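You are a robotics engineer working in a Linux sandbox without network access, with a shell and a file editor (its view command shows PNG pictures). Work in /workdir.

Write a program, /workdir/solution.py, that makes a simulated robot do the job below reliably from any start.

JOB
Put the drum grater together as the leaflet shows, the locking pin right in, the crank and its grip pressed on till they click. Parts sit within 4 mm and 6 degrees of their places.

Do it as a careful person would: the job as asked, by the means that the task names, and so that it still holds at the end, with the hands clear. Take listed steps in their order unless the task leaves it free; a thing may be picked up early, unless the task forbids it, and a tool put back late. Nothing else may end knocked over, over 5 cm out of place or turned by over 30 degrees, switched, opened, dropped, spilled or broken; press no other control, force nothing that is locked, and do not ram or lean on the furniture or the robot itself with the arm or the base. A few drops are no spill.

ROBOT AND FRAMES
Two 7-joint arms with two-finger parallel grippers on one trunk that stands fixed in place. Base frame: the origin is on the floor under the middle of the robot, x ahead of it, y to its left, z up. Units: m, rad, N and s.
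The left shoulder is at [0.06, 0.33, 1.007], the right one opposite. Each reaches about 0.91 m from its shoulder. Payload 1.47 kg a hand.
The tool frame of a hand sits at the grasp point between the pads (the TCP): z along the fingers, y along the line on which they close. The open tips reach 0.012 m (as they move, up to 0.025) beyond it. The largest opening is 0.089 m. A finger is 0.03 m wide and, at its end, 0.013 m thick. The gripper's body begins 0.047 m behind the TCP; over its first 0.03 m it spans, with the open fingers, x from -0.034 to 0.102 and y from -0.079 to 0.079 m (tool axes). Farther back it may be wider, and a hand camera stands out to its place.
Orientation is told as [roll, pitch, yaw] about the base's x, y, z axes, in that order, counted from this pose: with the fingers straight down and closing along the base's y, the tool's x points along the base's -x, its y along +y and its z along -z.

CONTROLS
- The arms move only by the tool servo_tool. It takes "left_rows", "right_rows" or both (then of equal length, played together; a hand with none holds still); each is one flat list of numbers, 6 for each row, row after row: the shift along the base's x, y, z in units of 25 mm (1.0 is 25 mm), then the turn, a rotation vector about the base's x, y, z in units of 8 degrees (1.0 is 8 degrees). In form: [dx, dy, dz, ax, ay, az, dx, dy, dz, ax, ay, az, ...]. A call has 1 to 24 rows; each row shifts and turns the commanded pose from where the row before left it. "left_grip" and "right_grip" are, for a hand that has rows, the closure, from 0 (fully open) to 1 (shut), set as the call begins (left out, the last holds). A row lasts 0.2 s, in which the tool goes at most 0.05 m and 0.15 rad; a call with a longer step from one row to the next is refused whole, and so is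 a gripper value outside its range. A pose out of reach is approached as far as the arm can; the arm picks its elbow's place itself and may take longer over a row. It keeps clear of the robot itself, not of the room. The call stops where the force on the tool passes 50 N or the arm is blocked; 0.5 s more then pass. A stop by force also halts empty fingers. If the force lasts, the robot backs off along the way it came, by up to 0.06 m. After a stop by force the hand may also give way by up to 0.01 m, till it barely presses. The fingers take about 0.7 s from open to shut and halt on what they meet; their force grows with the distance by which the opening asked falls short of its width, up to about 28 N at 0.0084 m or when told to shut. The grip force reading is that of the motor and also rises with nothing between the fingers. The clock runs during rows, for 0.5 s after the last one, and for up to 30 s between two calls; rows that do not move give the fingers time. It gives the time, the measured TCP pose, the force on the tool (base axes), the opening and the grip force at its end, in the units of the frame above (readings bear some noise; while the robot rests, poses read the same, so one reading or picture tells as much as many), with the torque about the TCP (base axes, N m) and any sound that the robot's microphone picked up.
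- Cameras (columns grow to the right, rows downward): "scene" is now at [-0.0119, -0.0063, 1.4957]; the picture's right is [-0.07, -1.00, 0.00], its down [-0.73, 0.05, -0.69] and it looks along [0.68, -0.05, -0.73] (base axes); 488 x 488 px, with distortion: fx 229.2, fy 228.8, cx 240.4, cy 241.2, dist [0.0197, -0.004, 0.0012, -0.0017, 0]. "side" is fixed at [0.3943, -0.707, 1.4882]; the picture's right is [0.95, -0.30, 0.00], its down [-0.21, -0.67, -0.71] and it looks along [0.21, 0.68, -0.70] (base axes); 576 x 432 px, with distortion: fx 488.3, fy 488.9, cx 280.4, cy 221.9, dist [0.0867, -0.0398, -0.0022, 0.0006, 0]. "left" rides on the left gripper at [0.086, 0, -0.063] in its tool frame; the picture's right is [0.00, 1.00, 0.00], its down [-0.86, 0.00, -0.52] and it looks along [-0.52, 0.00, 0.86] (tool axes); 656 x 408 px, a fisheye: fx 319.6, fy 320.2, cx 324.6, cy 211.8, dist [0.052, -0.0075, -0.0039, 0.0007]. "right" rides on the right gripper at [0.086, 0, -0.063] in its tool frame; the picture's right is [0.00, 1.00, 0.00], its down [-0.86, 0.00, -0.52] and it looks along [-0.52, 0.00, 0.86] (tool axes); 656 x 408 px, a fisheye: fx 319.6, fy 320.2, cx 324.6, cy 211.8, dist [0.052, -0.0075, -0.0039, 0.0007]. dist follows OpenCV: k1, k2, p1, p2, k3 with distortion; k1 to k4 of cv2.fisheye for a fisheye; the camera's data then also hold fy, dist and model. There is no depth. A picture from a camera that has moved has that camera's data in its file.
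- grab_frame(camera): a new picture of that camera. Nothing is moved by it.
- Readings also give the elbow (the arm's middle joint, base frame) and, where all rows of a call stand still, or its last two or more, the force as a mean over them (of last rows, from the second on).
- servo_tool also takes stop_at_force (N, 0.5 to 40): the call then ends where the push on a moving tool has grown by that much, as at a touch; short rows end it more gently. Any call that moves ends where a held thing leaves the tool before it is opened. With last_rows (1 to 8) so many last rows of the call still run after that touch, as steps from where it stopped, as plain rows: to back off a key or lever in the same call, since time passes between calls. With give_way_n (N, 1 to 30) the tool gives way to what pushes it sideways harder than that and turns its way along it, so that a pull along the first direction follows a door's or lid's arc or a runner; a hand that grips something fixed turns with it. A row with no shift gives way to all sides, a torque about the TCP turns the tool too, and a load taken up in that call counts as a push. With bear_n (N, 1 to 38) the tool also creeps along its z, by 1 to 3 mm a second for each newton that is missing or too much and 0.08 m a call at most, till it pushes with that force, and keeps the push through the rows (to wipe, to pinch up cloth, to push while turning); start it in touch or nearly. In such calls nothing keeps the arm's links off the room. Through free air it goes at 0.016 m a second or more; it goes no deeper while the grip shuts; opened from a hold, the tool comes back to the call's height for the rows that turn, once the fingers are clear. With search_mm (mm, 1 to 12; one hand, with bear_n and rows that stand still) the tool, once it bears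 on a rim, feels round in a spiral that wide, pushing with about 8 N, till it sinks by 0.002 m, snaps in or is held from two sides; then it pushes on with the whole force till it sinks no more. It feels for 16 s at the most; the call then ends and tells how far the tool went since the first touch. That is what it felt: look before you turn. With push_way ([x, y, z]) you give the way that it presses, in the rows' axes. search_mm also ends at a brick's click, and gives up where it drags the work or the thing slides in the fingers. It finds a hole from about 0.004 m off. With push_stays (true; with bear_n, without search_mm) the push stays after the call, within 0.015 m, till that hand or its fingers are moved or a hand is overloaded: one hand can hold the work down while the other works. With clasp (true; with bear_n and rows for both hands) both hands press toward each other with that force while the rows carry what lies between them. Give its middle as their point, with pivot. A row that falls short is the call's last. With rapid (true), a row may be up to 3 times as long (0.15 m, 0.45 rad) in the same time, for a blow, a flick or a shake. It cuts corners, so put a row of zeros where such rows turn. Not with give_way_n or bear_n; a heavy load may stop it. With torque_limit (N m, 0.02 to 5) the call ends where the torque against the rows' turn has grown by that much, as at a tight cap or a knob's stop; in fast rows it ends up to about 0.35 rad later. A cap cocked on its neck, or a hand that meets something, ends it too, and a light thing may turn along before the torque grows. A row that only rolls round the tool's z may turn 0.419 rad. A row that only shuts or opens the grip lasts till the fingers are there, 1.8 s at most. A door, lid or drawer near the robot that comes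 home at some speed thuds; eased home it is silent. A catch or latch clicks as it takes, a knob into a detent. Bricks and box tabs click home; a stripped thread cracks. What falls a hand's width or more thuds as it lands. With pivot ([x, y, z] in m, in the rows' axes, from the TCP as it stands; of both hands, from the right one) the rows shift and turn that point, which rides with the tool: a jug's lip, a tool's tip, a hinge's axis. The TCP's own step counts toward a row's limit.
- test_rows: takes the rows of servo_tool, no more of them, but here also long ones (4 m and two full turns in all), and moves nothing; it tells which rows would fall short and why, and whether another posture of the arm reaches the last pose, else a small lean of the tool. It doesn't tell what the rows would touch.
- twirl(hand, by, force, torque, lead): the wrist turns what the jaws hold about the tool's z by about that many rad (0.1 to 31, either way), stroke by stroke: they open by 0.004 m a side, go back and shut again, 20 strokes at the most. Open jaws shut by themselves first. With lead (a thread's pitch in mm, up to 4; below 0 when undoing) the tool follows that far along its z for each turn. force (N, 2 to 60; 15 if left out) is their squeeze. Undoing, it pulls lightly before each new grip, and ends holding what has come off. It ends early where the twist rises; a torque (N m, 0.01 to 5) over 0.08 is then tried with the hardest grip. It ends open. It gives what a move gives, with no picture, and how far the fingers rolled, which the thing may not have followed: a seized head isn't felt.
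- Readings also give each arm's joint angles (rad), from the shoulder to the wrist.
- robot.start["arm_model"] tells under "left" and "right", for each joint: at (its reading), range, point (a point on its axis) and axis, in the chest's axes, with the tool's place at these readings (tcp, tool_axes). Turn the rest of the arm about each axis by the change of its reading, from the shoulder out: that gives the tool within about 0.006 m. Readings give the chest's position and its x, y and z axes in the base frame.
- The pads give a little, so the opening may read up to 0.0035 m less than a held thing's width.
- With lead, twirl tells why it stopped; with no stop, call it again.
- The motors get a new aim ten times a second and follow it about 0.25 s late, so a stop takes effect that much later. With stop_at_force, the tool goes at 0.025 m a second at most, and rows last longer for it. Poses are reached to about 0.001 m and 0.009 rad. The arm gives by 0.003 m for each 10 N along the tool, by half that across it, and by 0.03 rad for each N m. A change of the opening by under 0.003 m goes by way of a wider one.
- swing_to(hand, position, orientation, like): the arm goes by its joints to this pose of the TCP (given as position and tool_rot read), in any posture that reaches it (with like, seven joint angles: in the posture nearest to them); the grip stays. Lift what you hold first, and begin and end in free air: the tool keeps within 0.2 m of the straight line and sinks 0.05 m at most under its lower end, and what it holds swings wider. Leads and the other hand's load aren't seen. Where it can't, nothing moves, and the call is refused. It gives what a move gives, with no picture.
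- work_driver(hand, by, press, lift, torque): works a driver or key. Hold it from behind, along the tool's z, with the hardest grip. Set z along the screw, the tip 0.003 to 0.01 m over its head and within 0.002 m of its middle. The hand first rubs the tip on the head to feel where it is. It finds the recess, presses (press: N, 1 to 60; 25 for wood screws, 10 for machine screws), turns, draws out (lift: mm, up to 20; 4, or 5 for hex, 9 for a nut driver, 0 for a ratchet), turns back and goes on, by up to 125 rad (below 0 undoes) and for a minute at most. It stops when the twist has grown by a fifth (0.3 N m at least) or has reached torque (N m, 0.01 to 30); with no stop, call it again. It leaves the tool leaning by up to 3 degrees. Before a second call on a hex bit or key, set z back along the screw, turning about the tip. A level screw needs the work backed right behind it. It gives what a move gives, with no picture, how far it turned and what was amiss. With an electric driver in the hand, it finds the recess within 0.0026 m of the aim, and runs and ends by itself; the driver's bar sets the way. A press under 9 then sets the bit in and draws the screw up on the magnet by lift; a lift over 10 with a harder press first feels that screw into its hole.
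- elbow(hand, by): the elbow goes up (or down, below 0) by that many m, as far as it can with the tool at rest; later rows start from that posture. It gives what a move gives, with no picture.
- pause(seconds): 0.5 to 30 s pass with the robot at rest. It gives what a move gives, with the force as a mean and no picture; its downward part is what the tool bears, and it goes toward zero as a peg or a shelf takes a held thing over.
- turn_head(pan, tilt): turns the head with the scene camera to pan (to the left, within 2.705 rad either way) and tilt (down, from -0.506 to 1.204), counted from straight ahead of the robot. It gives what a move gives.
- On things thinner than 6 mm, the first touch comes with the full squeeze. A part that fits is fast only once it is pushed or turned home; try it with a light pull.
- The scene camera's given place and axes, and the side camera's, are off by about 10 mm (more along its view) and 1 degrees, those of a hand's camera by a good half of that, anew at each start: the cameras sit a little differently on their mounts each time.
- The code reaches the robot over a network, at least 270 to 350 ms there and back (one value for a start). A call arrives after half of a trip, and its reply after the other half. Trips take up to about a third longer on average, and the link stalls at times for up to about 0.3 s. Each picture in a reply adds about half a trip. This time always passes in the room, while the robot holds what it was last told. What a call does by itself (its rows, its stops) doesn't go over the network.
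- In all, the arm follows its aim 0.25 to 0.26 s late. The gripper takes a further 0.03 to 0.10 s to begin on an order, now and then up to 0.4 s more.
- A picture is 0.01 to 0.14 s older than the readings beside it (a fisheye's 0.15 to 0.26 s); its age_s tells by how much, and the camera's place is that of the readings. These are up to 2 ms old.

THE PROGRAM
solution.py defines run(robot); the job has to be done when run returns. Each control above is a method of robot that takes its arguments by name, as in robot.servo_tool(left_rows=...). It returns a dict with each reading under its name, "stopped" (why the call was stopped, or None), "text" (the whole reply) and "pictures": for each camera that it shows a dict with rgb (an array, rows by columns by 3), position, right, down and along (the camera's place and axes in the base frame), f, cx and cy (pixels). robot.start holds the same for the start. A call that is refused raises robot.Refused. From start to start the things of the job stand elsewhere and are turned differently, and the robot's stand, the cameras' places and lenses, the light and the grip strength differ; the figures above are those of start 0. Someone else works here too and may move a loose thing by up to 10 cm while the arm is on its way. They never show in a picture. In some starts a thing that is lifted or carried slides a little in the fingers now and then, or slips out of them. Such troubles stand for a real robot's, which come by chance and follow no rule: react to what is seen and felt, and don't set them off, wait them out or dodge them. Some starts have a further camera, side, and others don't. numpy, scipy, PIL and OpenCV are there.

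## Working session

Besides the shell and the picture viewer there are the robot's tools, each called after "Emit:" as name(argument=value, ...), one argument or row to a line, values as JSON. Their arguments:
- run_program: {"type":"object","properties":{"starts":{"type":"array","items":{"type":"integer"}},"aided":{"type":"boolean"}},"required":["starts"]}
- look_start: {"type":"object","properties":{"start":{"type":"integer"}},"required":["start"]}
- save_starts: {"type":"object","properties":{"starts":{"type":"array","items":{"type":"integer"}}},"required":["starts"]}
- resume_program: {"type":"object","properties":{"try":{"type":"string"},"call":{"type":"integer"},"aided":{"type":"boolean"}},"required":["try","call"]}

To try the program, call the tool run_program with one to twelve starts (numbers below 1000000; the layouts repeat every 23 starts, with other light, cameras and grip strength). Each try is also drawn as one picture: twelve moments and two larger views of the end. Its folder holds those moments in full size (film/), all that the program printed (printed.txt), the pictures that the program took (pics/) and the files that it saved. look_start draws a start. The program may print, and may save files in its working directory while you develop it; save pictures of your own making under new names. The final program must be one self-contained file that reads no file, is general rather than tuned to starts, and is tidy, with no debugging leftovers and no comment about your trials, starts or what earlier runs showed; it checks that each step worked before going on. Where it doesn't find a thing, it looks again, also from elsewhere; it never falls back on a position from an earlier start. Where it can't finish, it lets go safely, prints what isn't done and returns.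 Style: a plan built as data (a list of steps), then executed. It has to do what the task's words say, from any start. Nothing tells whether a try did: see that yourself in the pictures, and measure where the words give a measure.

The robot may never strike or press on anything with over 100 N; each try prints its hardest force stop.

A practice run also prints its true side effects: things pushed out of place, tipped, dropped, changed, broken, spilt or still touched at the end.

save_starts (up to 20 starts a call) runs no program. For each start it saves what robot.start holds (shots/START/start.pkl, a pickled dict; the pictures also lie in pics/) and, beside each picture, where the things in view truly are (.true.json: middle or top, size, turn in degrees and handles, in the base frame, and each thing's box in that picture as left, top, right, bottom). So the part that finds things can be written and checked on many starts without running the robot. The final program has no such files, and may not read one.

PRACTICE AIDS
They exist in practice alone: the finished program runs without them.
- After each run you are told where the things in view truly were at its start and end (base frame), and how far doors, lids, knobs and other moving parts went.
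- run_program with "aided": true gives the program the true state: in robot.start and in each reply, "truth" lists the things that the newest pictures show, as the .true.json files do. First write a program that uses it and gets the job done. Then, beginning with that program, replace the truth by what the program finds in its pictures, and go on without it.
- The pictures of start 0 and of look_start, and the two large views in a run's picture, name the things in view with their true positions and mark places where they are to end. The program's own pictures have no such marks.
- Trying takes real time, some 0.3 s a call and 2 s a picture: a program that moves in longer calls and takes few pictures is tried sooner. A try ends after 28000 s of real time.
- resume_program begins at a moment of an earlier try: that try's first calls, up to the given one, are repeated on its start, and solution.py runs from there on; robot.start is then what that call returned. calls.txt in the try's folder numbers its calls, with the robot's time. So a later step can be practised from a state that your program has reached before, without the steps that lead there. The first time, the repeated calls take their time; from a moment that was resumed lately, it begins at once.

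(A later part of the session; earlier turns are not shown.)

```bash
cd /workdir && cat src/f_*.py src/g_*.py
```

```text
# ------------------------------------------------------------------- scene

TRAYS = ("left tray", "right tray")
BELIEVABLE = 0.42
PLAUSIBLE = 0.33
SLIDES = [at(x, 0, z) @ ry(pitch) for x, z, pitch in ((0, 0, 0), (6, 0, 0), (-6, 0, 0), (0, 6, 0), (0, -5, 0), (0, 12, 0),
                                                      (0, 0, 8), (0, 0, -8), (0, 0, 18), (0, 0, -18))]
SKEWS = [at(0, 0, z) @ rx(roll) @ ry(pitch) for z in (0, 6) for roll, pitch in (
    (0, 0), (8, 0), (-8, 0), (16, 0), (-16, 0), (24, 0), (-24, 0), (0, 30), (0, -30), (0, 45), (0, -45))]


def shape_of(name):
    return SHAPES[name.split()[-1]]


def nearest_views(views, point, count=5):
    showing = [view for view in views if view.shows(view.pixel(point[None]))[0]] or views
    return sorted(showing, key=lambda view: length(view.eye - point))[:count]


def merit(part, guess):
    return guess.score * (0.5 + 0.5 * min(1, tinted(part, guess.pose, guess.views) / 0.7))


class Scene:
    """Where everything is believed to be.

    poses: the things on the table; views: the pictures that showed them there; seats: the fitted parts,
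    in the foot's frame; marks: the first sightings, which the cameras are calibrated on.
    """

    def __init__(self, mounts):
        self.mounts = mounts
        self.poses = {}
        self.views = {}
        self.seats = {}
        self.marks = {}
        self.close_ups = Counter()
        self.footprints = []
        self.cradles = []

    def loose(self):
        return [name for name in PARTS if name in self.poses and name != "foot" and name not in self.seats]

    def pose(self, name):
        return self.poses["foot"] @ self.seats[name] if name in self.seats else self.poses[name]

    def clouds(self, skip=()):
        clouds = {name: apply(self.pose(name), shape_of(name).cloud)
                  for name in {*self.poses, *self.seats} if name not in skip}
        return {name: cloud[cloud[:, 2] > TABLE + 2 * TRAY_FLOOR] if name in TRAYS else cloud
                for name, cloud in clouds.items()}

    def beyond_rim(self, places):
        """The distance of places from the nearest tray's rim; below 0 on a tray."""
        distances = []
        for name in TRAYS:
            pose = self.poses[name]
            outside = np.abs((places - pose[:2, 3]) @ pose[:2, :2]) - [0.111, 0.151]
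            distances.append(np.linalg.norm(np.maximum(outside, 0), axis=-1) + np.minimum(outside.max(-1), 0))
        return np.min(distances, 0) - 0.017

    def floor(self, places):
        return TABLE + TRAY_FLOOR * (self.beyond_rim(places) < 0)

    def on_table(self, places):
        """How far places lie inside the hull of all that was seen standing on the table."""
        hull = cv2.convexHull(np.vstack(self.footprints).astype(np.float32))
        return np.array([cv2.pointPolygonTest(hull, (float(x), float(y)), True) for x, y in places])

    def covers(self, skip, held=()):
        """The triangles that may hide a part: the assembly's, and those of held (name, pose) pairs."""
        pairs = [(name, self.pose(name)) for name in ("foot", *self.seats) if name not in skip] + list(held)
        return np.vstack([apply(pose, SHAPES[name].triangles) for name, pose in pairs if not SHAPES[name].clear]
                         + [np.zeros((0, 3, 3))])

    def take_in(self, views):
        """Finds the trays, the leaflet and the foot, and calibrates the cameras on them."""
        atlas = Atlas(views, (0.3, -0.75), (1.15, 0.65), 5 * MM)
        level, ahead = np.zeros(atlas.size, bool), atlas.places()[..., 0]
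        trays = [pose for _, pose in atlas.match(SHAPES["tray"], UPRIGHT, 180, level, ahead < 0.95, 2)]
        behind = ahead - np.mean([pose[0, 3] for pose in trays]) - 0.24
        found = dict(zip(TRAYS, sorted(trays, key=lambda pose: -pose[1, 3])))
        found["foot"] = atlas.match(SHAPES["foot"], UPRIGHT, 360, level, behind < -0.03, 1)[0][1]
        guesses = {name: Guess(shape_of(name), pose, views) for name, pose in found.items()}
        fit(list(guesses.values()), (8, 8, 6, 4, 3, 2, 1.5), self.mounts)
        pose = atlas.match(SHAPES["leaflet"], rz(-20), 40, level, np.abs(behind) < 0.13, 1)[0][1]
        guesses["leaflet"] = Guess(SHAPES["leaflet"], pose, views)
        fit([guesses["leaflet"]], (8, 6, 4, 3, 2))
        for view in views:
            view.remask()
        for name, guess in guesses.items():
            if guess.score < BELIEVABLE:
                raise Setback(f"the {name} was not found")
        for name, guess in guesses.items():
            self.poses[name], self.views[name] = guess.pose, views

    def calibrate(self, views):
        """Refines the cameras and all poses together, and notes the table's known extent."""
        self.marks = {name: Guess(shape_of(name), pose, nearest_views(views, pose[:3, 3], 8))
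                      for name, pose in self.poses.items() if name != "leaflet"}
        fit(list(self.marks.values()), (2, 1.5, 1.1, 0.9), self.mounts)
        for name, guess in self.marks.items():
            self.poses[name] = guess.pose
            cloud = apply(guess.pose, guess.shape.cloud)
            self.footprints.append(cloud[cloud[:, 2] < TABLE + 0.015, :2])
        self.cradles = [self.poses[name][:2, 3] for name in ("drum", "grip") if name in self.poses]

    def recalibrate(self, name, view):
        """Adds one of a camera's first near views to the calibration, if its part has not moved yet."""
        mark = self.marks.get(name)
        if mark and self.close_ups[view.hand] < 3 and apart(mark.pose, self.poses[name])[0] < 3 * MM:
            self.close_ups[view.hand] += 1
            mark.views.append(view)
            fit(list(self.marks.values()), (3, 2, 1.3, 0.9), self.mounts)

    def atlas(self, views, around=None, reach=0.15):
        far = self.poses["leaflet"][0, 3] + 0.1
        low, high = ((0.33, -0.72), (far, 0.66)) if around is None else (around[:2] - reach, around[:2] + reach)
        return Atlas(views, low, high, 2.5 * MM)

    def candidates(self, name, atlas):
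        """Poses in which the part might lie, going by the atlas."""
        part, places = PARTS[name], atlas.places()
        local = apply(inv(self.poses["leaflet"]), np.dstack([places, np.zeros(atlas.size)]))
        allowed = (local[..., 0] < 0) | (np.abs(local[..., 1]) > 0.21)
        if name != "foot":
            local = apply(inv(self.poses["foot"]), np.dstack([places, np.zeros(atlas.size)]))
            allowed &= (np.abs(local[..., 0]) > 0.1) | (np.abs(local[..., 1]) > 0.065)
        if part.colour:
            height = np.mean(apply(part.rests[0][0], np.array(part.cores) * MM)[:, 2])
            painted = (atlas.painted(part.colour, TABLE + height) > 0.45).astype(np.uint8)
            allowed &= cv2.dilate(painted, np.ones((int(2 * part.shape.radius / atlas.cell),) * 2)) > 0
        raised = self.beyond_rim(places) < 0
        return [pose for rest, span in part.rests
                for score, pose in atlas.match(part.shape, rest, span, raised, allowed, 6) if score > 0]

    def best_fit(self, name, poses, views):
        """The best of these poses once fitted, with the part's double ruled in or out."""
        part = PARTS[name]
        guesses = [Guess(part.shape, pose, nearest_views(views, apply(pose, part.shape.middle))) for pose in poses]
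        for guess in guesses:
            fit([guess], (4, 2.5, 1.5, 1))
        best = max(guesses, key=lambda guess: merit(part, guess))
        if part.double is None:
            return best
        pair = [Guess(part.shape, best.pose @ turned, best.views) for turned in (np.eye(4), part.double)]
        if abs(pair[1].pose[2, 3] - best.pose[2, 3]) > MM or angle(pair[1].pose[2, :3], best.pose[2, :3]) > 5:
            return best
        fit(pair, (2, 1.3, 0.9, 0.9))
        return max(pair, key=lambda guess: guess.evidence + hollowness(part, guess.pose, guess.views))

    def find(self, name, atlas):
        """Searches the atlas for a loose part, and gives the merit of what it finds."""
        part = PARTS[name]
        poses = self.candidates(name, atlas) + ([self.poses.pop(name)] if name in self.poses else [])
        best = self.best_fit(name, poses, atlas.views) if poses else None
        if best is None or merit(part, best) < BELIEVABLE:
            return 0
        self.poses[name], self.views[name] = best.pose, atlas.views
        return merit(part, best)

    def in_place(self, name, view):
        """The part's fit to a view where it is believed to lie, and whether that bears the belief out."""
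        guess = Guess(SHAPES[name], self.poses[name], [view], slack=(1.5, 1.5, 0.01, 0.01, 0.01, 1.5))
        fit([guess], (5, 3, 2, 1.3, 1))
        return guess, merit(PARTS[name], guess) > PLAUSIBLE and apart(guess.pose, self.poses[name])[0] < 4 * MM

    def confirm(self, name, view):
        """Refines a part's pose from a near view, and tells whether it lies about where it was."""
        part, before = PARTS[name], self.poses[name]
        still, unmoved = self.in_place(name, view)
        if not unmoved or merit(part, still) < 0.6:
            others = self.candidates(name, self.atlas([view], before[:3, 3]))
            best = self.best_fit(name, [still.pose] + others, [view])
            if merit(part, best) < PLAUSIBLE:
                raise Setback(f"the {name} is not where it was")
            if not unmoved or merit(part, best) > merit(part, still) + 0.1:
                self.poses[name], self.views[name] = best.pose, [view]
                return False
        self.recalibrate(name, view)
        self.views[name] = self.views[name] + [view]
        self.poses[name] = self.best_fit(name, [before], self.views[name]).pose
        return apart(self.poses[name], before)[1] < 15

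    def fit_held(self, name, hold, view):
        """The part's pose in the tool frame, and the fit's merit; it may have slid between the pads."""
        part = PARTS[name]
        pads = np.array([0, 0, tip_depth(view.opening) - 0.012])

        def fitted(slides, slack):
            guesses = [Guess(part.shape, view.tool @ about(pads, slide) @ hold, [view], slack, view.tool[:3, :3],
                             pivot=apply(inv(hold), pads)) for slide in slides]
            fit(guesses, (6, 4, 3, 2, 1.3, 1))
            return max(guesses, key=lambda guess: guess.score)

        best = fitted(SLIDES[:1], (1.5, 0.5, 0.6, 0.7, 1.5, 1))
        for slides, slack in ((SLIDES, (2, 0.5, 2, 0.7, 2, 1)), (SKEWS, (3, 3, 3, 3, 3, 3))):
            if slides is SLIDES or best.score < 0.5:
                rival = fitted(slides, slack)
                best = rival if rival.score > best.score + 0.05 else best
        return inv(view.tool) @ best.pose, merit(part, best)

    def refit_foot(self, view):
        """Finds the foot again after it was slid to about where it is believed to be."""
        near = [self.poses["foot"] @ about([0.024, 0, 0], rz(yaw)) for yaw in (0, -6, 6)]
        guesses = [Guess(SHAPES["foot"], pose, [view]) for pose in near]
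        fit(guesses, (8, 6, 4, 3, 2, 1.3, 1))
        best = max(guesses, key=lambda guess: guess.score)
        if best.score < BELIEVABLE:
            raise Setback("the foot is not where it was slid to")
        self.poses["foot"], self.views["foot"] = best.pose, [view]

    def fit_assembly(self, views, held=(), skip=(), starts=None, slack=(2, 2, 0.01, 0.01, 0.01, 1)):
        """Refines the foot's pose from the foot and all that is on it, and tells whether they show."""
        members = {"foot": np.eye(4), **self.seats}
        shape = Shape(*[apply(seat, rings) for name, seat in members.items() for rings in SHAPES[name].lofts
                        if name not in skip and not SHAPES[name].clear], step=3.5 * MM)
        guesses = [Guess(shape, pose, views, slack, covers=self.covers(members, held))
                   for pose in starts or [self.poses["foot"]]]
        fit(guesses, (5, 3, 2, 1.3, 1))
        best = max(guesses, key=lambda guess: guess.score)
        if best.score > PLAUSIBLE:
            self.poses["foot"] = best.pose
        return best.score > PLAUSIBLE

    def find_assembly(self, atlas):
        """Searches the atlas for the foot with what is on it."""
        views = nearest_views(atlas.views, self.poses["foot"][:3, 3], 4)
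        starts = [self.poses["foot"], *self.candidates("foot", atlas)[:2]]
        if not self.fit_assembly(views, starts=starts, slack=Guess.slack):
            raise Setback("the foot was not found")
        self.views["foot"] = atlas.views

    def measure(self, name, starts, views, play, held=()):
        """The best fit of a part on the assembly, from these poses; play: its freedom in the foot's axes."""
        part, covers = PARTS[name], self.covers([name], held)
        play = play if part.hinge is None else (play[0], 0.5, 0.5, 8, 0.5, 0.5)
        guesses = [Guess(part.shape, pose, views, play, self.poses["foot"][:3, :3], covers, part.hinge)
                   for pose in starts]
        if len(guesses) > 4:
            fit(guesses, (6, 4))
            guesses = guesses[:1] + sorted(guesses[1:], key=lambda guess: -guess.score)[:3]
        fit(guesses, (4, 3, 2, 1.3, 1))
        return max(guesses, key=lambda guess: guess.score + 0.03 * (guess is guesses[0]))

    def seat(self, step):
        return self.pose(step.on) @ step.seat

    def way(self, step):
        return self.poses["foot"][:3, :3] @ step.way

    def sight_seat(self, step, view, held):
        """Where a view shows the step's seat to be, going by the part that it is on, which may lean."""
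        if not self.fit_assembly([view], held):
            raise Setback("the foot is not where it was")
        base = self.measure(step.on, [self.pose(step.on)], [view], (1.2, 1.2, 0.01, 0.2, 0.2, 1.5), held)
        return base.pose @ step.seat if base.score > BELIEVABLE else self.seat(step)

    def sight_part(self, step, views):
        """The pose that fits a part best in its seat or on the way in, how far off it is, and its merit."""
        name, part = step.part, PARTS[step.part]
        self.fit_assembly(views, [(name, self.seat(step))] * (part.hinge is None), [name])
        seat = self.seat(step)
        starts = [shifted(seat, -self.way(step) * back * MM) for back in range(0, int(step.mouth) + 1, 5)]
        if part.hinge is not None:
            starts = [start @ twin for start in starts[:3:2] for twin in part.twins]
        best = self.measure(name, starts, views, (2.5, 2.5, 1.5, 1.5, 1.5, 1.5))
        return best.pose, length(best.centre - replace(best, pose=seat).centre), merit(part, best)

# --------------------------------------------------------------------- rig

FINGERS_DOWN = np.diag([-1.0, 1.0, -1.0])


class Rig:
    """The robot's controls in terms of poses. aim: each hand's commanded pose; clicked: parts heard to click."""

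    def __init__(self, robot):
        self.robot, self.reading = robot, robot.start
        self.pressed, self.clicked = None, set()
        self.aim = {hand: self.pose(hand) for hand in HANDS}
        self.mounts = {hand: np.eye(4) for hand in HANDS}

    def pose(self, hand):
        turned = Rotation.from_euler("xyz", self.reading[hand + "_tool_rot"]).as_matrix()
        return frame(self.reading[hand + "_position"], turned @ FINGERS_DOWN)

    def opening(self, hand):
        return min(OPEN, max(0, self.reading[hand + "_grip_width"]))

    def twist(self, hand):
        return np.degrees(self.reading[hand + "_joint angles"][6])

    def force(self, hand):
        return np.array(self.reading[hand + "_ft_force"])

    def call(self, control, **arguments):
        """Runs a control, and tells whether it was stopped early."""
        try:
            self.reading = getattr(self.robot, control)(**arguments)
        except self.robot.Refused as refusal:
            raise Setback(f"{control} was refused: {refusal}") from None
        if any(text.startswith("heard") and ("snap" in text or "click" in text)
               for text in self.reading["text"].splitlines()):
            self.clicked.add(self.pressed)
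        return self.reading["stopped"]

    def listen_for(self, name):
        """From now on a click is taken to be this part's."""
        self.pressed = name
        self.clicked.discard(name)

    def rows(self, hand, poses):
        return [float(value) for before, after in zip([self.aim[hand], *poses], poses)
                for value in np.r_[(after - before)[:3, 3] / 0.025, rotvec(after @ inv(before)) / np.radians(8)]]

    def follow(self, paths, opening=None, **options):
        """Plays a path for each given hand together, and tells why they stopped, if they did."""
        count = max(len(poses) for poses in paths.values())
        paths = {hand: [*poses, *[poses[-1]] * (count - len(poses))] for hand, poses in paths.items()}
        if opening is not None:
            options.update({hand + "_grip": float(np.clip(1 - opening / OPEN, 0, 1)) for hand in paths})
        for first in range(0, count, 24):
            piece = {hand: poses[first:first + 24] for hand, poses in paths.items()}
            stopped = self.call("servo_tool", **{hand + "_rows": self.rows(hand, piece[hand]) for hand in piece},
                                **options)
            yielding = stopped or "bear_n" in options or "give_way_n" in options
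            for hand in piece:
                self.aim[hand] = self.pose(hand) if yielding else piece[hand][-1]
            if stopped and "left the tool" in stopped:
                raise Setback("the part slipped out of the fingers")
            if stopped:
                return stopped
        return None

    def go(self, hand, goal, step=0.02, **options):
        return self.follow({hand: line(self.aim[hand], goal, step)}, **options)

    def stay(self, hand, rows=1, **options):
        return self.follow({hand: [self.aim[hand]] * rows}, **options)

    def reaches(self, hand, poses):
        picked = np.unique(np.linspace(0, len(poses) - 1, 24).round().astype(int))
        try:
            reply = self.robot.test_rows(**{hand + "_rows": self.rows(hand, [poses[i] for i in picked])})
        except self.robot.Refused:
            return False
        return "fall short" not in reply["text"]

    def raise_elbow(self, hand):
        """Lifts an elbow that has drifted aside, so that the arm stays above what stands beside the robot."""
        _, lean, swivel = self.reading[hand + "_joint angles"][:3]
        if abs(swivel) > 0.7 or abs(np.sin(lean) * np.sin(swivel)) > 0.12:
            self.call("elbow", hand=hand, by=0.3)

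    def wound(self, hand):
        return abs(self.reading[hand + "_joint angles"][2]) > 1.6

    def unwind(self, hand, pose):
        """Takes the pose by the joints, in the arm's plain elbow-up posture, if there is a way."""
        angles = Rotation.from_matrix(pose[:3, :3] @ FINGERS_DOWN).as_euler("xyz")
        with suppress(Setback):
            self.call("swing_to", hand=hand, position=pose[:3, 3].tolist(), orientation=angles.tolist(),
                      like=[0, 0, 0, 1.87, 0, 1.27, float(np.radians(wrist(hand, pose)[1]))])
        self.aim[hand] = self.pose(hand)

    def look(self, *hands):
        """A view from each given hand, once the arms have settled."""
        self.call("pause", seconds=0.5)
        views = []
        for hand in hands:
            self.aim[hand] = self.pose(hand)
            views.append(self.view(hand, self.robot.grab_frame(camera=hand)))
        return views

    def view(self, hand, reply):
        return View(reply["pictures"][hand], hand, self.pose(hand), self.opening(hand), self.mounts)
```

```bash
cd /workdir && cat src/h_*.py
```

```text
# ----------------------------------------------------------------- planner

STANDOFF = 65
LIFT = 0.02


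@dataclass
class Move:
    """A hand's way of taking a part to a target; entry leads from there back to where it lines up."""
    part: str
    hand: str
    grasp: Grasp
    target: np.ndarray
    entry: np.ndarray
    cost: float = 0
    blockers: set = frozenset()
    sweep: list = ()
    final: bool = False


def backed(poses, millimetres):
    return poses @ at(0, 0, -millimetres)


def hindrance(blockers):
    """The price of moving things out of the way first; it is higher for those that may roll."""
    return sum(15 if PARTS[name].twins is SPINS else 6 for name in blockers)


def worst_strain(hand, *poses):
    return np.max([strain(hand, each) for each in poses], 0)


class Planner:
    """Chooses hands, grasps, spots and routes that are in reach and clear of everything."""

    def __init__(self, scene):
        self.scene = scene
        self.failures = Counter()

    def hits(self, sweep, clouds, close=()):
        """The things that a sweep comes too near; those named close may be passed narrowly."""
        def margin(name):
            return MM * (1.2 if name in close else 15 if name == "leaflet" else 3 if name in TRAYS else 6)
        return {name for name, cloud in clouds.items() if gap(sweep, cloud, margin(name)) < margin(name)}

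    def scrapes(self, hand, pose, width):
        return lowest(arm_sweep(hand, [pose], width)) < self.scene.floor(pose[:2, 3]) + MM

    def pick_sweep(self, hand, pose, grasp):
        return (arm_sweep(hand, [backed(pose, back) for back in (STANDOFF, 40, 20, 0)], grasp.opening)
                + arm_sweep(hand, [shifted(pose, UP * LIFT)], grasp.width))

    def choose(self, name, pose, targets, prices, entry, hands=HANDS, fixed=(), accept=None, final=False):
        """The cheapest move of a part from a pose to one of the targets."""
        part, scene = PARTS[name], self.scene
        clouds, assembly = scene.clouds(skip=[name]), ["foot", *scene.seats]
        movable = set(scene.loose()) - {name, *fixed}
        grasps, picks, options = part.grasps, pose @ part.tools, []
        for hand in hands:
            costs = part.costs + worst_strain(hand, picks, backed(picks, STANDOFF), shifted(picks, UP * LIFT))
            costs += [4 * self.failures[hand, id(grasp)] for grasp in grasps]
            costs[part.rough & final] = np.inf
            usable = np.argsort(costs)[:min(150, np.isfinite(costs).sum())]
            places = targets @ part.tools[usable, None]
            twists = np.abs(wrist(hand, places)[1] - wrist(hand, picks[usable, None])[1])
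            total = (costs[usable, None] + prices + 0.003 * twists
                     + worst_strain(hand, places, shifted(places, entry), backed(places, 40)))
            options += [(total[g, t], hand, usable[g], t) for g in range(len(usable))
                        for t in np.argsort(total[g])[:40] if np.isfinite(total[g, t])]

        @cache
        def picking(hand, g):
            sweep = self.pick_sweep(hand, picks[g], grasps[g])
            if self.scrapes(hand, picks[g], grasps[g].width) or gap(sweep[:2], apply(pose, part.shape.cloud)) < MM:
                return {name}, []
            return self.hits(sweep, clouds, close=assembly), sweep

        acceptable = cache(lambda t: accept is None or accept(targets[t]))
        best, tried = None, 0
        for cost, hand, g, t in sorted(options):
            if (best and cost >= best.cost) or tried > 250:
                break
            blockers, sweep = picking(hand, g)
            place = targets[t] @ grasps[g].pose
            if not blockers <= movable or (best and cost + hindrance(blockers) >= best.cost):
                continue
            tried += 1
            way_in = [shifted(place, entry * share) for share in (0, 0.2, 0.45, 0.7, 1)]
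            way_in += [shifted(way_in[-1], UP * 0.04), backed(place, 20), backed(place, 45)]
            arm = arm_sweep(hand, way_in, grasps[g].width + MM)
            load = part_sweep(part.shape, np.array(way_in[:6]) @ inv(grasps[g].pose))
            blockers = (blockers | self.hits(arm, clouds, close=assembly)
                        | self.hits(load, {other: clouds[other] for other in scene.loose() if other != name}))
            if (blockers <= movable and (not best or cost + hindrance(blockers) < best.cost)
                    and not self.scrapes(hand, place, grasps[g].width) and acceptable(t)):
                best = Move(name, hand, grasps[g], targets[t], entry, cost + hindrance(blockers), blockers,
                            sweep + arm + load, final)
        return best

    def to_seat(self, step, pose, twins=None):
        """The move that takes a part from this pose straight to its seat."""
        targets = self.scene.seat(step) @ np.array(twins or PARTS[step.part].twins)
        return self.choose(step.part, pose, targets, 0, -self.scene.way(step) * step.run * MM, step.hands, final=True)

    def spots(self, name, rest, keep_out):
        """Free poses on the table or a tray for a part, with a price for each."""
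        scene = self.scene
        cloud = apply(rest, SHAPES[name].cloud)
        spread = np.hypot(cloud[:, 0], cloud[:, 1])
        base = spread[cloud[:, 2] < 0.012].max()
        places = np.mgrid[0.42:0.8:0.025, -0.55:0.56:0.025].reshape(2, -1).T
        taken = [points[:, :2] for points in scene.clouds(skip=[name, *TRAYS]).values()]
        room = cKDTree(np.vstack(taken + scene.cradles)).query(places)[0] - spread.max()
        prices = (2 * np.maximum(1 - room / 0.09, 0) ** 2 + 8 * np.maximum(places[:, 0] - 0.62, 0)
                  + 2 * np.linalg.norm(places - scene.poses[name][:2, 3], axis=1))
        free = (room > 0.02) & (np.abs(scene.beyond_rim(places)) > base + 0.008) & (scene.on_table(places) > base)
        outline = np.vstack([apply(rz(yaw), cloud[::7]) for yaw in range(0, 360, 45)])
        found = []
        for i in sorted(np.flatnonzero(free), key=prices.__getitem__):
            spot = np.r_[places[i], scene.floor(places[i])]
            if len(found) < 30 and all(length(spot - other) > 0.03 for other, _ in found) \
                    and gap(keep_out, outline + spot) > 0.015:
                found.append((spot, prices[i]))
        return [(frame(spot) @ rz(yaw) @ rest, price) for spot, price in found for yaw in range(0, 360, 30)]

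    def to_spot(self, name, rest, keep_out=(), **options):
        """The move that sets a part down somewhere free."""
        spots = self.spots(name, rest, keep_out)
        if not spots:
            return None
        targets, prices = (np.array(column) for column in zip(*spots))
        return self.choose(name, self.scene.poses[name], targets, prices, UP * 0.025, **options)

    def unblocking(self, move, keep_out=(), fixed=()):
        """The move itself if nothing is in its way, else one that clears the way for it."""
        if not move.blockers:
            return move
        name, keep_out, fixed = min(move.blockers), [*keep_out, *move.sweep], [*fixed, move.part]
        aside = self.to_spot(name, PARTS[name].resting(self.scene.poses[name]), keep_out, fixed=fixed)
        if aside is None:
            raise Setback(f"the {name} is in the way of the {move.part} and can't be moved")
        return self.unblocking(aside, keep_out, fixed)

    def next_move(self, step):
        """The next move towards seating a part: to its seat, or to where it can be taken anew."""
        name = step.part

        def handy(target):
            onward = self.to_seat(step, target)
            return onward is not None and onward.cost < 5

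        move = self.to_seat(step, self.scene.poses[name])
        if move is None or move.cost > 5 + 3 * bool(move.blockers):
            staged = self.to_spot(name, PARTS[name].rests[0][0], accept=handy)
            if staged and (move is None or staged.cost + 2 < move.cost):
                move = staged
        if move is None:
            raise Setback(f"no grasp takes the {name} to its place")
        return self.unblocking(move)

    def awkwardness(self, feet, steps):
        """How hard the assembly is for the arms with the foot at these poses."""
        total = np.zeros(len(feet))
        for step in steps:
            part = PARTS[step.part]
            tools = (step.home @ np.array(part.twins)[:, None] @ part.tools[part.costs == 0]).reshape(-1, 4, 4)
            tools = tools[tools[:, 2, 2] < -0.85]
            lined_up = shifted(tools, np.multiply(step.way, -step.run * MM))
            for hand in step.hands:
                cost = worst_strain(hand, *(feet[:, None] @ each for each in (tools, lined_up, backed(tools, STANDOFF))))
                total += np.minimum(cost.min(1), 12 if len(step.hands) > 1 else 100) / len(step.hands)
        return total

    def work_spots(self, steps):
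        """Poses for the foot between the trays, best first, each with its cost."""
        scene, now = self.scene, self.scene.poses["foot"]
        middle = np.mean([scene.poses[name][1, 3] for name in TRAYS])
        feet = [frame([x, middle + y, TABLE]) @ rz(yaw) for x in np.arange(0.48, 0.72, 0.02)
                for y in np.arange(-0.06, 0.061, 0.02) for yaw in (-110, -100, -90, -80, -70)]
        outline = SHAPES["foot"].lofts[0][0]
        feet = [pose for pose in feet if scene.on_table(apply(pose, outline[::3])[:, :2]).min() > -0.005
                and scene.beyond_rim(apply(pose, outline)[:, :2]).min() > 0.02]
        costs = self.awkwardness(np.array([now] + feet), steps)
        costs[0] += np.inf if abs(heading(now) + 90) > 24 else 0
        costs[1:] += [1.5 + 3 * apart(now, pose)[0] + abs(heading(pose) + 90) / 30 for pose in feet]
        return sorted(zip(costs, [now] + feet), key=lambda spot: spot[0])

    def foot_move(self, steps):
        """The move that slides the foot to a work spot, and its path; None if it stands well."""
        scene, now = self.scene, self.scene.poses["foot"]
        spots = self.work_spots(steps)
        if spots[0][1] is now:
            return None, []
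        clouds, movable = scene.clouds(skip=["foot"]), set(scene.loose())
        outline, best = SHAPES["foot"].lofts[0][0], (None, [])
        for grasps in (KEYS, PARTS["foot"].grasps):
            for cost, goal in spots[:25]:
                if grasps is not KEYS:
                    goal = frame(goal[:3, 3], now[:3, :3])
                for via in (goal, frame(goal[:3, 3], now[:3, :3]), frame(now[:3, 3], goal[:3, :3])):
                    path = np.array([now] + line(now, via, 0.008, 0.08) + line(via, goal, 0.008, 0.08))
                    rims = np.vstack([apply(pose, outline) for pose in path[2:]])[:, :2]
                    if scene.beyond_rim(rims).min() < min(0.008, scene.beyond_rim(apply(now, outline)[:, :2]).min()):
                        continue
                    price = cost + 0.01 * len(path)
                    for hand, grasp in itertools.product(HANDS, grasps):
                        tools = path @ grasp.pose
                        total = price + grasp.cost + 4 * self.failures[hand, id(grasp)] + worst_strain(
                            hand, tools, backed(tools, STANDOFF)).max()
                        if (total >= (best[0].cost if best[0] else np.inf)
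                                or np.abs(np.unwrap(wrist(hand, tools)[1], period=360)).max() > 160
                                or grasps is not KEYS and gap(self.pick_sweep(hand, tools[0], grasp)[:2],
                                                              apply(now, SHAPES["foot"].cloud)) < MM):
                            continue
                        sweep = arm_sweep(hand, tools[::3], grasp.opening) + part_sweep(SHAPES["foot"], path[2::2])
                        blockers = self.hits(sweep, clouds) - set(TRAYS)
                        total += hindrance(blockers) if blockers <= movable else np.inf
                        if total < (best[0].cost if best[0] else np.inf):
                            best = Move("foot", hand, grasp, goal, UP, total, blockers, sweep, True), path
            if best[0]:
                return best
        raise Setback("the foot can't be brought within reach")

    def routes(self, hand, start, twist, goal, opening, load=None):
        """Paths over the things on the table, the one that suits the wrist first."""
        name, hold = load or (None, None)
        clouds = self.scene.clouds(skip=[name]).values()

        def clearance(poses):
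            sweep = arm_sweep(hand, poses, opening) + (part_sweep(SHAPES[name], poses @ hold) if load else [])
            return min([gap(sweep, cloud) for cloud in clouds] + [lowest(sweep) - TABLE])

        def route(long_way):
            tries = []
            for height in np.arange(max(start[2, 3], goal[2, 3], 0 if load else TABLE + 0.16), 1.25, 0.025):
                up, over = (shifted(pose, UP * (height - pose[2, 3])) for pose in (start, goal))
                legs = [pulled_in(hand, leg) for leg in (
                    line(start, up, 0.025), line(up, over, 0.04, 0.135, long_way), line(over, goal, 0.02))]
                room = min(clearance(legs[1]) - 0.02, clearance(np.concatenate([legs[0], legs[2]])) - 0.004)
                tries.append((room - 0.01 * height, np.concatenate(legs)))
                if room > 0 or len(tries) > 8:
                    break
            poses = max(tries, key=lambda tried: tried[0])[1]
            return [pose for before, after in zip([start, *poses], poses) for pose in line(before, after, 0.048, 0.145)]

        short = route(False)
        twists = np.unwrap([twist, *wrist(hand, np.array(short))[1]], period=360)
        if abs(twists[-1]) < 184:
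            yield short
        if abs(twists[-1]) > 165:
            yield route(True)
        if abs(twists[-1]) >= 184:
            yield short
```

```bash
cd /workdir && cat src/i_*.py
```

```text
# --------------------------------------------------------------------- job

@dataclass
class Step:
    """One picture of the leaflet.

    seat: where the part ends, in the frame of the part it goes on; way: how it goes in, in the foot's axes;
    run and mouth: mm before the seat where it lines up and where it may first touch;
    force: the push (N) that it may take; play: how far (mm) from its seat it may show;
    click: it is home once it clicks; brace: a part that the other hand holds meanwhile.
    """
    part: str
    action: str = "insert"
    on: str = "foot"
    seat: np.ndarray = None
    way: tuple = (0, 0, -1)
    run: float = 0
    mouth: float = 0
    force: float = 7
    play: float = 4
    hands: tuple = HANDS
    click: bool = False
    brace: str = None
    finish: str = None

    @property
    def home(self):
        """The seat in the foot's frame."""
        return self.seat if self.on == "foot" else STEPS[self.on].home @ self.seat


PLAN = [
    Step("foot", "slide"),
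    Step("tub", seat=at(-58, 0, 16), run=40, mouth=6, force=5),
    Step("column", seat=at(24, 0, 16), run=44, mouth=28),
    Step("housing", on="column", seat=at(0, 0, 64), run=48, mouth=32),
    Step("pin", on="housing", seat=at(0, -15, 15.5) @ rz(90), way=(0, 1, 0), run=72, mouth=47),
    Step("drum", on="housing", seat=at(0.3, 0, 66.3), way=(1, 0, 0), run=126, mouth=82, force=5, play=8,
         hands=("left",)),
    Step("crank", on="housing", seat=at(71, 0, 35.3), way=(-1, 0, 0), run=37, mouth=21, force=10, play=7,
         hands=("right",), click=True, brace="drum"),
    Step("grip", on="crank", seat=at(20.4, 0, -31), way=(-1, 0, 0), run=38, mouth=22, play=5,
         hands=("right",), click=True, finish="hang_crank"),
    Step("hopper", on="housing", seat=at(0, 0, 107), run=30, mouth=13, force=6),
    Step("pusher", on="housing", seat=at(0, 0, 88), run=68, mouth=33, force=5),
    Step("last look", "check"),
]
STEPS = {step.part: step for step in PLAN}
FITTINGS = [step for step in PLAN if step.action == "insert"]
ATTEMPTS = 6
NUDGES = np.array([(0, 0), (2, 0), (-2, 0), (0, 2), (0, -2), (2, 2), (-2, -2), (2, -2), (-2, 2)]) * MM


def seeing(position, azimuth, tilt):
    """The tool pose that puts the hand's camera at this position."""
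    pose = tool((0, 0, 0), azimuth, tilt)
    return shifted(pose, position - (pose @ CAMERA)[:3, 3])


def lookouts(*stations):
    """Poses for both hands, from (x, y, z, azimuth, tilt) of the left camera."""
    return [{hand: seeing(np.array([x, y * SIDE[hand], z]), azimuth * SIDE[hand], tilt) for hand in HANDS}
            for x, y, z, azimuth, tilt in stations]


SURVEYS = [
    lookouts((0.56, 0.15, 1.11, -90, 31), (0.72, 0.15, 1.11, -25, 35), (0.72, 0.42, 1.11, 5, 35),
             (0.50, 0.42, 1.11, 15, 35)),
    lookouts((0.48, 0.16, 1.08, -70, 25), (0.66, 0.18, 1.1, -70, 31), (0.75, 0.3, 1.08, -10, 40),
             (0.66, 0.52, 1.08, 30, 40), (0.53, 0.33, 1.08, 0, 30)),
]
HOME = SURVEYS[0][-1]


def other(hand):
    return HANDS[1 - HANDS.index(hand)]


class Job:
    """Carries out the steps.

    loads: by hand, the part it holds and that part's pose in the tool frame;
    started: parts that lie on the assembly but are not home; passed: the steps done that fit no part.
    """

    def __init__(self, robot):
        self.rig = Rig(robot)
        self.scene = Scene(self.rig.mounts)
        self.planner = Planner(self.scene)
        self.loads, self.widths = {}, {}
        self.started = set()
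        self.passed = set()
        self.setbacks = Counter()
        self.first_views = [self.rig.view(hand, robot.start) for hand in HANDS]

    # moving about

    def route(self, hand, goal, opening, then=()):
        rig = self.rig
        for poses in self.planner.routes(hand, rig.aim[hand], rig.twist(hand), goal, max(opening, rig.opening(hand)),
                                         self.loads.get(hand)):
            if rig.reaches(hand, [*poses, *then]):
                return poses
        return None

    def unwind(self, hand, twist, opening):
        """Resets the arm's posture, at a place where its upper arm stands upright."""
        rig, aside = self.rig, np.array([0.535, 0.33 * SIDE[hand], 1.02])
        upright = (turn(swing(rig.aim[hand][:3, 2], -UP)) @ rig.aim[hand])[:3, :3]
        retreat = self.route(hand, frame(aside, upright), opening)
        rig.follow({hand: retreat or line(rig.aim[hand], pulled_in(hand, shifted(rig.aim[hand], UP * 0.1)))})
        rig.raise_elbow(hand)
        rig.unwind(hand, tool(aside, SIDE[hand] * np.clip(twist, -140, 140)))

    def checked_route(self, hand, goal, opening, then=()):
        """A route that the arm can follow, if need be after unwinding it."""
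        self.rig.raise_elbow(hand)
        poses = None if self.rig.wound(hand) else self.route(hand, goal, opening, then)
        if poses is None:
            self.unwind(hand, wrist(hand, goal)[1], opening)
            poses = self.route(hand, goal, opening, then)
        if poses is None:
            raise Setback(f"the {hand} arm can't get there")
        return poses

    def travel(self, goals, opening=None, then=()):
        """Takes hands to their goals over everything on the table."""
        paths = {hand: self.checked_route(hand, goal, opening or 0, then) for hand, goal in goals.items()}
        stopped = self.rig.follow(paths, opening)
        for hand, goal in goals.items():
            metres, degrees = apart(self.rig.pose(hand), goal)
            if stopped or metres > 0.02 or degrees > 6:
                raise Setback(f"the {hand} hand did not arrive: {stopped}")
            if hand in self.loads and self.emptied(hand):
                raise Setback("the part slipped out of the fingers")

    def go_home(self, *hands):
        away = [hand for hand in hands if apart(self.rig.aim[hand], HOME[hand])[0] > 0.02]
        for hand in away:
            self.travel({hand: HOME[hand]})

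    # looking

    def survey(self, stations):
        """Looks the whole table over with both hands, and gives the merit of each loose part's find."""
        scene, views = self.scene, self.first_views
        self.first_views = []
        for goals in stations:
            self.travel(goals, OPEN)
            views += self.rig.look(*HANDS)
        if not scene.marks:
            scene.take_in(views)
        atlas = scene.atlas(views)
        if scene.marks:
            scene.find_assembly(atlas)
        merits = {name: scene.find(name, atlas) for name in PARTS if name != "foot" and name not in scene.seats}
        if not scene.marks:
            scene.calibrate(views)
        return merits

    def side_views(self, *hands):
        """Two views of the assembly from each hand's own side."""
        views = []
        for hand, way in itertools.product(hands, (-1, 1)):
            self.go_home(other(hand))
            end = rz(90 + 90 * SIDE[hand]) @ seeing(np.array([191, 45 * way, 240]) * MM, 25 * way, -12)
            self.travel({hand: self.scene.poses["foot"] @ at(24, 0, 0) @ end}, OPEN)
            views += self.rig.look(hand)
        return views

    def inspect(self, step, views, rival=0):
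        """Tells whether the views show the part home, and notes if it is partly in; rival: the merit to beat."""
        scene, name = self.scene, step.part
        self.started.discard(name)
        scene.seats.pop(name, None)
        pose, off, belief = scene.sight_part(step, views)
        if belief < max(rival, PLAUSIBLE):
            return False
        if off > step.play * MM or (step.click and name not in self.rig.clicked):
            self.started.add(name)
            scene.poses[name] = pose
            return False
        scene.seats[name] = step.home if PARTS[name].hinge is None else inv(scene.poses["foot"]) @ pose
        scene.poses.pop(name, None)
        return True

    # handling parts

    def approach(self, move):
        """Brings the hand over the part, and tells whether the part still lies as the move expects."""
        self.go_home(other(move.hand))
        goal = self.scene.poses[move.part] @ move.grasp.pose
        self.travel({move.hand: backed(goal, STANDOFF)}, move.grasp.opening, [goal])
        return self.scene.confirm(move.part, *self.rig.look(move.hand))

    def reach_down(self, hand, goal):
        """Brings the open fingers round a part, and tells whether they got there."""
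        rig, start = self.rig, pulled_in(hand, backed(goal, STANDOFF - 10))
        rig.follow({hand: line(rig.aim[hand], start, 0.005, 0.04) + line(start, goal, 0.005)}, stop_at_force=7)
        return apart(rig.pose(hand), goal)[0] < 3.5 * MM

    def shut(self, hand, name, pose, grasp):
        """Shuts the fingers on the part at this pose, and tells whether they have it; if not, they open again."""
        rig = self.rig
        missed = (inv(rig.pose(hand)) @ pose @ grasp.pose)[:3, 3] * [1, 0, 1]
        rig.stay(hand, opening=0)
        if grasp.fits(rig.opening(hand)):
            self.loads[hand], self.widths[hand] = (name, frame(missed) @ inv(grasp.pose)), grasp.width
        else:
            rig.stay(hand, opening=grasp.opening)
        return hand in self.loads

    def emptied(self, hand):
        return self.rig.opening(hand) < 0.4 * self.widths[hand] - 1.5 * MM

    def take(self, move):
        """Takes hold of a loose part. If it is not where it was seen, the hand backs off and finds it again."""
        rig, scene, hand, name = self.rig, self.scene, move.hand, move.part
        goal = scene.poses[name] @ move.grasp.pose
        if (self.reach_down(hand, goal) and scene.in_place(name, *rig.look(hand))[1]
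                and self.shut(hand, name, scene.poses[name], move.grasp)):
            return True
        rig.go(hand, pulled_in(hand, backed(goal, STANDOFF)), 0.01)
        rig.go(hand, pulled_in(hand, shifted(rig.aim[hand], UP * 0.06)), opening=OPEN)
        if scene.confirm(name, *rig.look(hand)):
            self.planner.failures[hand, id(move.grasp)] += 1
        return False

    def take_fitted(self, hand, name, pose, grasp):
        """Takes hold of a part on the assembly."""
        goal = pose @ grasp.pose
        self.travel({hand: backed(goal, STANDOFF)}, grasp.opening, [goal])
        if not (self.reach_down(hand, goal) and self.shut(hand, name, pose, grasp)):
            self.rig.go(hand, backed(goal, STANDOFF), 0.008)
            self.planner.failures[hand, id(grasp)] += 1
            raise Setback(f"the fingers did not get round the {name}")

    def carry(self, move):
        goal = move.target @ inv(self.loads[move.hand][1])
        self.travel({move.hand: shifted(goal, move.entry)}, then=[goal])

    def line_up(self, move, step=None):
        """Corrects by sight how the held part stands before its spot, or the step's seat; gives the tool's goal."""
        rig, scene, hand, name = self.rig, self.scene, move.hand, move.part
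        target, twin = move.target, step and min(PARTS[name].twins, key=lambda turned: apart(
            scene.seat(step) @ turned, move.target)[1])
        for _ in range(3):
            view, = rig.look(hand)
            hold, score = scene.fit_held(name, self.loads[hand][1], view)
            if score < PLAUSIBLE:
                raise Setback(f"the {name} can't be made out in the fingers")
            self.loads[hand] = name, hold
            if step:
                target = scene.sight_seat(step, view, [(name, view.tool @ hold)]) @ twin
            goal = target @ inv(hold)
            metres, degrees = apart(rig.aim[hand], shifted(goal, move.entry))
            if metres < 5 * MM and degrees < 4:
                break
            rig.go(hand, shifted(goal, move.entry), 0.005, stop_at_force=10)
        return goal

    def push(self, hand, goal, entry, mouth, beyond, force):
        """Feeds the part in, slowly where it may touch, and tells whether the force stopped it."""
        rig, left, poses = self.rig, length(entry) / MM, []
        while left > -beyond:
            left = max(-beyond, left - (1.5 if abs(left - mouth) < 6 or left < 7 else 5))
            poses.append(shifted(goal, unit(entry) * left * MM))
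        return rig.follow({hand: line(rig.aim[hand], shifted(goal, entry), 0.003, 0.03) + poses}, stop_at_force=force)

    def ease(self):
        """Lets the holding hands give way until they barely press."""
        rig = self.rig
        for _ in range(4):
            strained = [hand for hand in self.loads if length(rig.force(hand)) > 3]
            if strained:
                rig.follow({hand: line(rig.aim[hand], shifted(rig.aim[hand], rig.force(hand) * 0.25 * MM), 0.002)
                            for hand in strained})

    def release(self, hand):
        """Opens as far as there is room, and draws back along the fingers."""
        rig, scene = self.rig, self.scene
        self.ease()
        name, _ = self.loads.pop(hand)
        clouds = scene.clouds(skip=[name]).values()
        for room in (16, 11, 6.5):
            opening = min(OPEN, rig.opening(hand) + room * MM)
            sweep = arm_sweep(hand, [backed(rig.aim[hand], back) for back in (0, 20, 40)], opening)
            if min(gap(sweep, cloud) for cloud in clouds) > 2 * MM:
                break
        rig.stay(hand, opening=opening)
        clear = backed(rig.aim[hand], 35)
        rig.follow({hand: line(rig.aim[hand], clear, 0.008) + line(clear, pulled_in(hand, backed(clear, 30)), 0.015)})

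    def set_down(self, move, by_sight=True):
        """Puts the held part on its spot."""
        self.carry(move)
        goal = self.line_up(move) if by_sight else move.target @ inv(self.loads[move.hand][1])
        self.push(move.hand, goal, move.entry, 0, 4 if by_sight else 10, 4)
        self.scene.poses[move.part], self.scene.views[move.part] = move.target, []
        self.release(move.hand)

    def fetch(self, next_move):
        """Makes moves until the final one has its part in the hand; the foot is only approached."""
        for _ in range(12):
            move = next_move()
            if move is None:
                return None
            if not self.approach(move):
                continue
            if move.part == "foot":
                return move
            if self.take(move):
                self.rig.go(move.hand, shifted(self.rig.aim[move.hand], UP * LIFT), 0.007)
                if move.final:
                    return move
                self.set_down(move)
        raise Setback("the parts keep being in the way")

    # the steps

    def slide(self, step):
        """Slides the foot to where both arms can work on it, tub side to the left."""
        rig, scene, paths = self.rig, self.scene, []

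        def next_move():
            move, paths[:] = self.planner.foot_move(FITTINGS)
            return move and self.planner.unblocking(move)

        for _ in range(4):
            move = self.fetch(next_move)
            if move is None:
                self.passed.add(step.part)
                return
            hand, grasp = move.hand, move.grasp
            if not grasp.width:
                self.key_in(hand, scene.poses["foot"] @ grasp.pose)
            elif not self.take(move):
                continue
            self.loads.clear()
            start = rig.aim[hand] @ inv(paths[0] @ grasp.pose)
            rig.follow({hand: [shifted(pose @ grasp.pose, (start @ pose - pose)[:3, 3] * UP) for pose in paths]})
            rig.stay(hand, 3, give_way_n=2)
            foot = rig.pose(hand) @ inv(grasp.pose)
            scene.poses["foot"] = frame([*foot[:2, 3], TABLE]) @ rz(heading(foot))
            rig.stay(hand, opening=grasp.opening)
            rig.go(hand, backed(rig.aim[hand], 35), 0.005)
            rig.go(hand, backed(rig.aim[hand], 55), opening=OPEN)
            scene.refit_foot(*rig.look(hand))
        raise Setback("the foot would not slide to its spot")

    def key_in(self, hand, goal):
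        """Sets the shut fingers into the foot's socket, like a square key."""
        rig = self.rig
        rig.go(hand, backed(goal, 26), 0.005, stop_at_force=10)
        rig.stay(hand, 5, bear_n=15, search_mm=3)
        if rig.pose(hand)[2, 3] > goal[2, 3] + 4 * MM:
            rig.go(hand, backed(goal, STANDOFF))
            raise Setback("the fingers did not enter the foot's socket")
        rig.go(hand, backed(rig.aim[hand], 4), 0.002)

    def bring(self, step):
        """Gets the step's part into a hand, before its seat, and gives that move."""
        scene, planner, name = self.scene, self.planner, step.part
        if name in self.started:
            pose, seat = scene.poses[name], scene.seat(step)
            move = planner.to_seat(step, pose, [min(PARTS[name].twins, key=lambda twin: apart(seat @ twin, pose)[1])])
            if move is None or move.blockers:
                raise Setback(f"the {name} is partly in and can't be taken hold of")
            self.go_home(other(move.hand))
            self.take_fitted(move.hand, name, pose, move.grasp)
            return replace(move, entry=unit(move.entry) * (apart(pose, move.target)[0] + 3 * MM))
        if name not in scene.poses:
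            raise Setback(f"the {name} was not found")
        move = self.fetch(lambda: planner.next_move(step))
        self.carry(move)
        return move

    def insert(self, step):
        """Fetches a part, pushes it home and looks whether it sits."""
        rig, scene = self.rig, self.scene
        move = self.bring(step)
        hand = move.hand
        if step.brace:
            self.brace(other(hand), STEPS[step.brace])
        for _ in range(3):
            goal = self.line_up(move, step)
            if self.home_in(step, hand, goal, move.entry):
                break
            rig.go(hand, shifted(goal, move.entry), 0.004)
        else:
            self.planner.failures[hand, id(move.grasp)] += 1
            raise Setback(f"the {step.part} would not go in")
        scene.seats[step.part] = inv(scene.poses["foot"]) @ move.target
        if step.finish:
            getattr(self, step.finish)(hand)
        for holder in (hand, other(hand)):
            if holder in self.loads:
                self.release(holder)
        if not self.inspect(step, self.side_views(hand) if step.brace else rig.look(hand)):
            raise Setback(f"the {step.part} does not sit right")

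    def home_in(self, step, hand, goal, entry):
        """Pushes the lined-up part in, trying again a little aside if it catches; tells whether it is home."""
        rig, way = self.rig, -unit(entry)
        across = self.scene.poses["foot"][:3, :3][:, np.equal(step.way, 0)]
        rig.listen_for(step.part)
        for nudge in NUDGES:
            stopped = self.push(hand, shifted(goal, across @ nudge), entry, step.mouth, 1, step.force)
            short = (goal - rig.pose(hand))[:3, 3] @ way
            if step.part in rig.clicked or short < min(6, step.mouth / 2) * MM:
                break
            entry = -way * (short + 5 * MM)
            rig.go(hand, shifted(rig.aim[hand], -way * 5 * MM), 0.003)
        else:
            return False
        for _ in range(6):
            pressed = -rig.force(hand) @ way > step.force * (1 if step.click else 0.6)
            if step.part in rig.clicked or pressed or (stopped and not step.click):
                break
            stopped = rig.go(hand, shifted(rig.aim[hand], way * 2 * MM), 0.001, stop_at_force=step.force)
        return step.part in rig.clicked or not step.click

    def brace(self, hand, step):
        """Takes hold of a fitted part and presses it home, so that it stays while another is pressed on it."""
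        way = self.scene.way(step)
        self.take_fitted(hand, step.part, shifted(self.scene.pose(step.part), -way * 4 * MM), PARTS[step.part].grasps[0])
        self.rig.go(hand, shifted(self.rig.aim[hand], way * 4.5 * MM), 0.001, stop_at_force=3)

    def hang_crank(self, hand):
        """Turns the crank straight down by its grip, and tugs on it: that tests both catches and draws the drum home."""
        rig, scene = self.rig, self.scene
        foot, start = scene.poses["foot"], rig.aim[hand]
        hub, outward = apply(foot @ STEPS["crank"].home, HUB), foot[:3, 0]
        grip = (start @ self.loads[hand][1])[:3, 3]
        degrees = np.degrees(np.arctan2((hub - grip) @ foot[:3, 1], (hub - grip)[2]))
        poses = []
        for share in np.linspace(0, 1, int(abs(degrees) / 3) + 2):
            moved = apply(about(hub, turn(outward * np.radians(degrees * share))), grip)
            poses.append(shifted(about(grip, turn(outward * np.radians(np.clip(degrees, -25, 25) * share))) @ start,
                                 moved - grip))
        rig.follow({hand: poses}, stop_at_force=12)
        self.ease()
        scene.seats.update(crank=STEPS["crank"].home, grip=STEPS["grip"].home)
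        if not rig.go(hand, shifted(rig.aim[hand], outward * 0.024), 0.001, stop_at_force=4):
            del scene.seats["grip"]
            rig.go(hand, shifted(rig.aim[hand], outward * 0.025), 0.005)
            raise Setback("the grip came off when it was tugged")
        rig.go(hand, shifted(rig.aim[hand], -outward * 0.002), 0.001)

    def check(self, step):
        """Looks from both sides whether every part is still home."""
        views = self.side_views(*HANDS)
        for fitting in FITTINGS:
            self.scene.sight_part(fitting, views)
        self.passed.add(step.part)

    # setbacks

    def let_go(self):
        """Lets go of parts on the assembly, and puts others back where they were taken from."""
        for hand, (name, _) in list(self.loads.items()):
            if self.emptied(hand):
                del self.loads[hand]
            elif name in self.scene.seats or name in self.started:
                self.release(hand)
        for hand, (name, _) in list(self.loads.items()):
            self.go_home(other(hand))
            self.set_down(Move(name, hand, None, self.scene.poses[name], UP * 0.025), by_sight=False)

    def review(self, step):
        """Lets go, and finds out where everything is; each time from other places."""
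        self.let_go()
        merits = self.survey(SURVEYS[self.setbacks[step.part] % len(SURVEYS)])
        self.started.clear()
        doubtful = [STEPS[name] for name in (step.on, step.part) if name in PARTS and self.setbacks[step.part]
                    and (merits.get(name, 1) < 0.6 or name in self.scene.seats and PARTS[name].hinge is not None)]
        views = self.side_views(*HANDS) if doubtful else []
        for each in doubtful:
            if each.on == "foot" or each.on in self.scene.seats:
                self.inspect(each, views, merits.get(each.part, 0))

    def pending(self):
        return [step for step in PLAN if step.part not in {*self.passed, *self.scene.seats}]

    def work(self):
        """Does the first step that is not done, again and again; after a setback it looks things over first."""
        unsure = True
        while self.pending() and self.setbacks[self.pending()[0].part] < ATTEMPTS:
            step = self.pending()[0]
            try:
                getattr(self, "review" if unsure else step.action)(step)
                unsure = False
            except Setback as setback:
                print(f"Setback with the {step.part}: {setback}")
                self.setbacks[step.part] += 1
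                unsure = True


def run(robot):
    job = Job(robot)
    job.work()
    try:
        job.let_go()
        job.go_home(*HANDS)
    except Setback as setback:
        print(f"Could not clear the hands: {setback}")
    left = [step.part for step in job.pending()]
    print("Not done: " + ", ".join(left) if left else "The grater is put together.")
```

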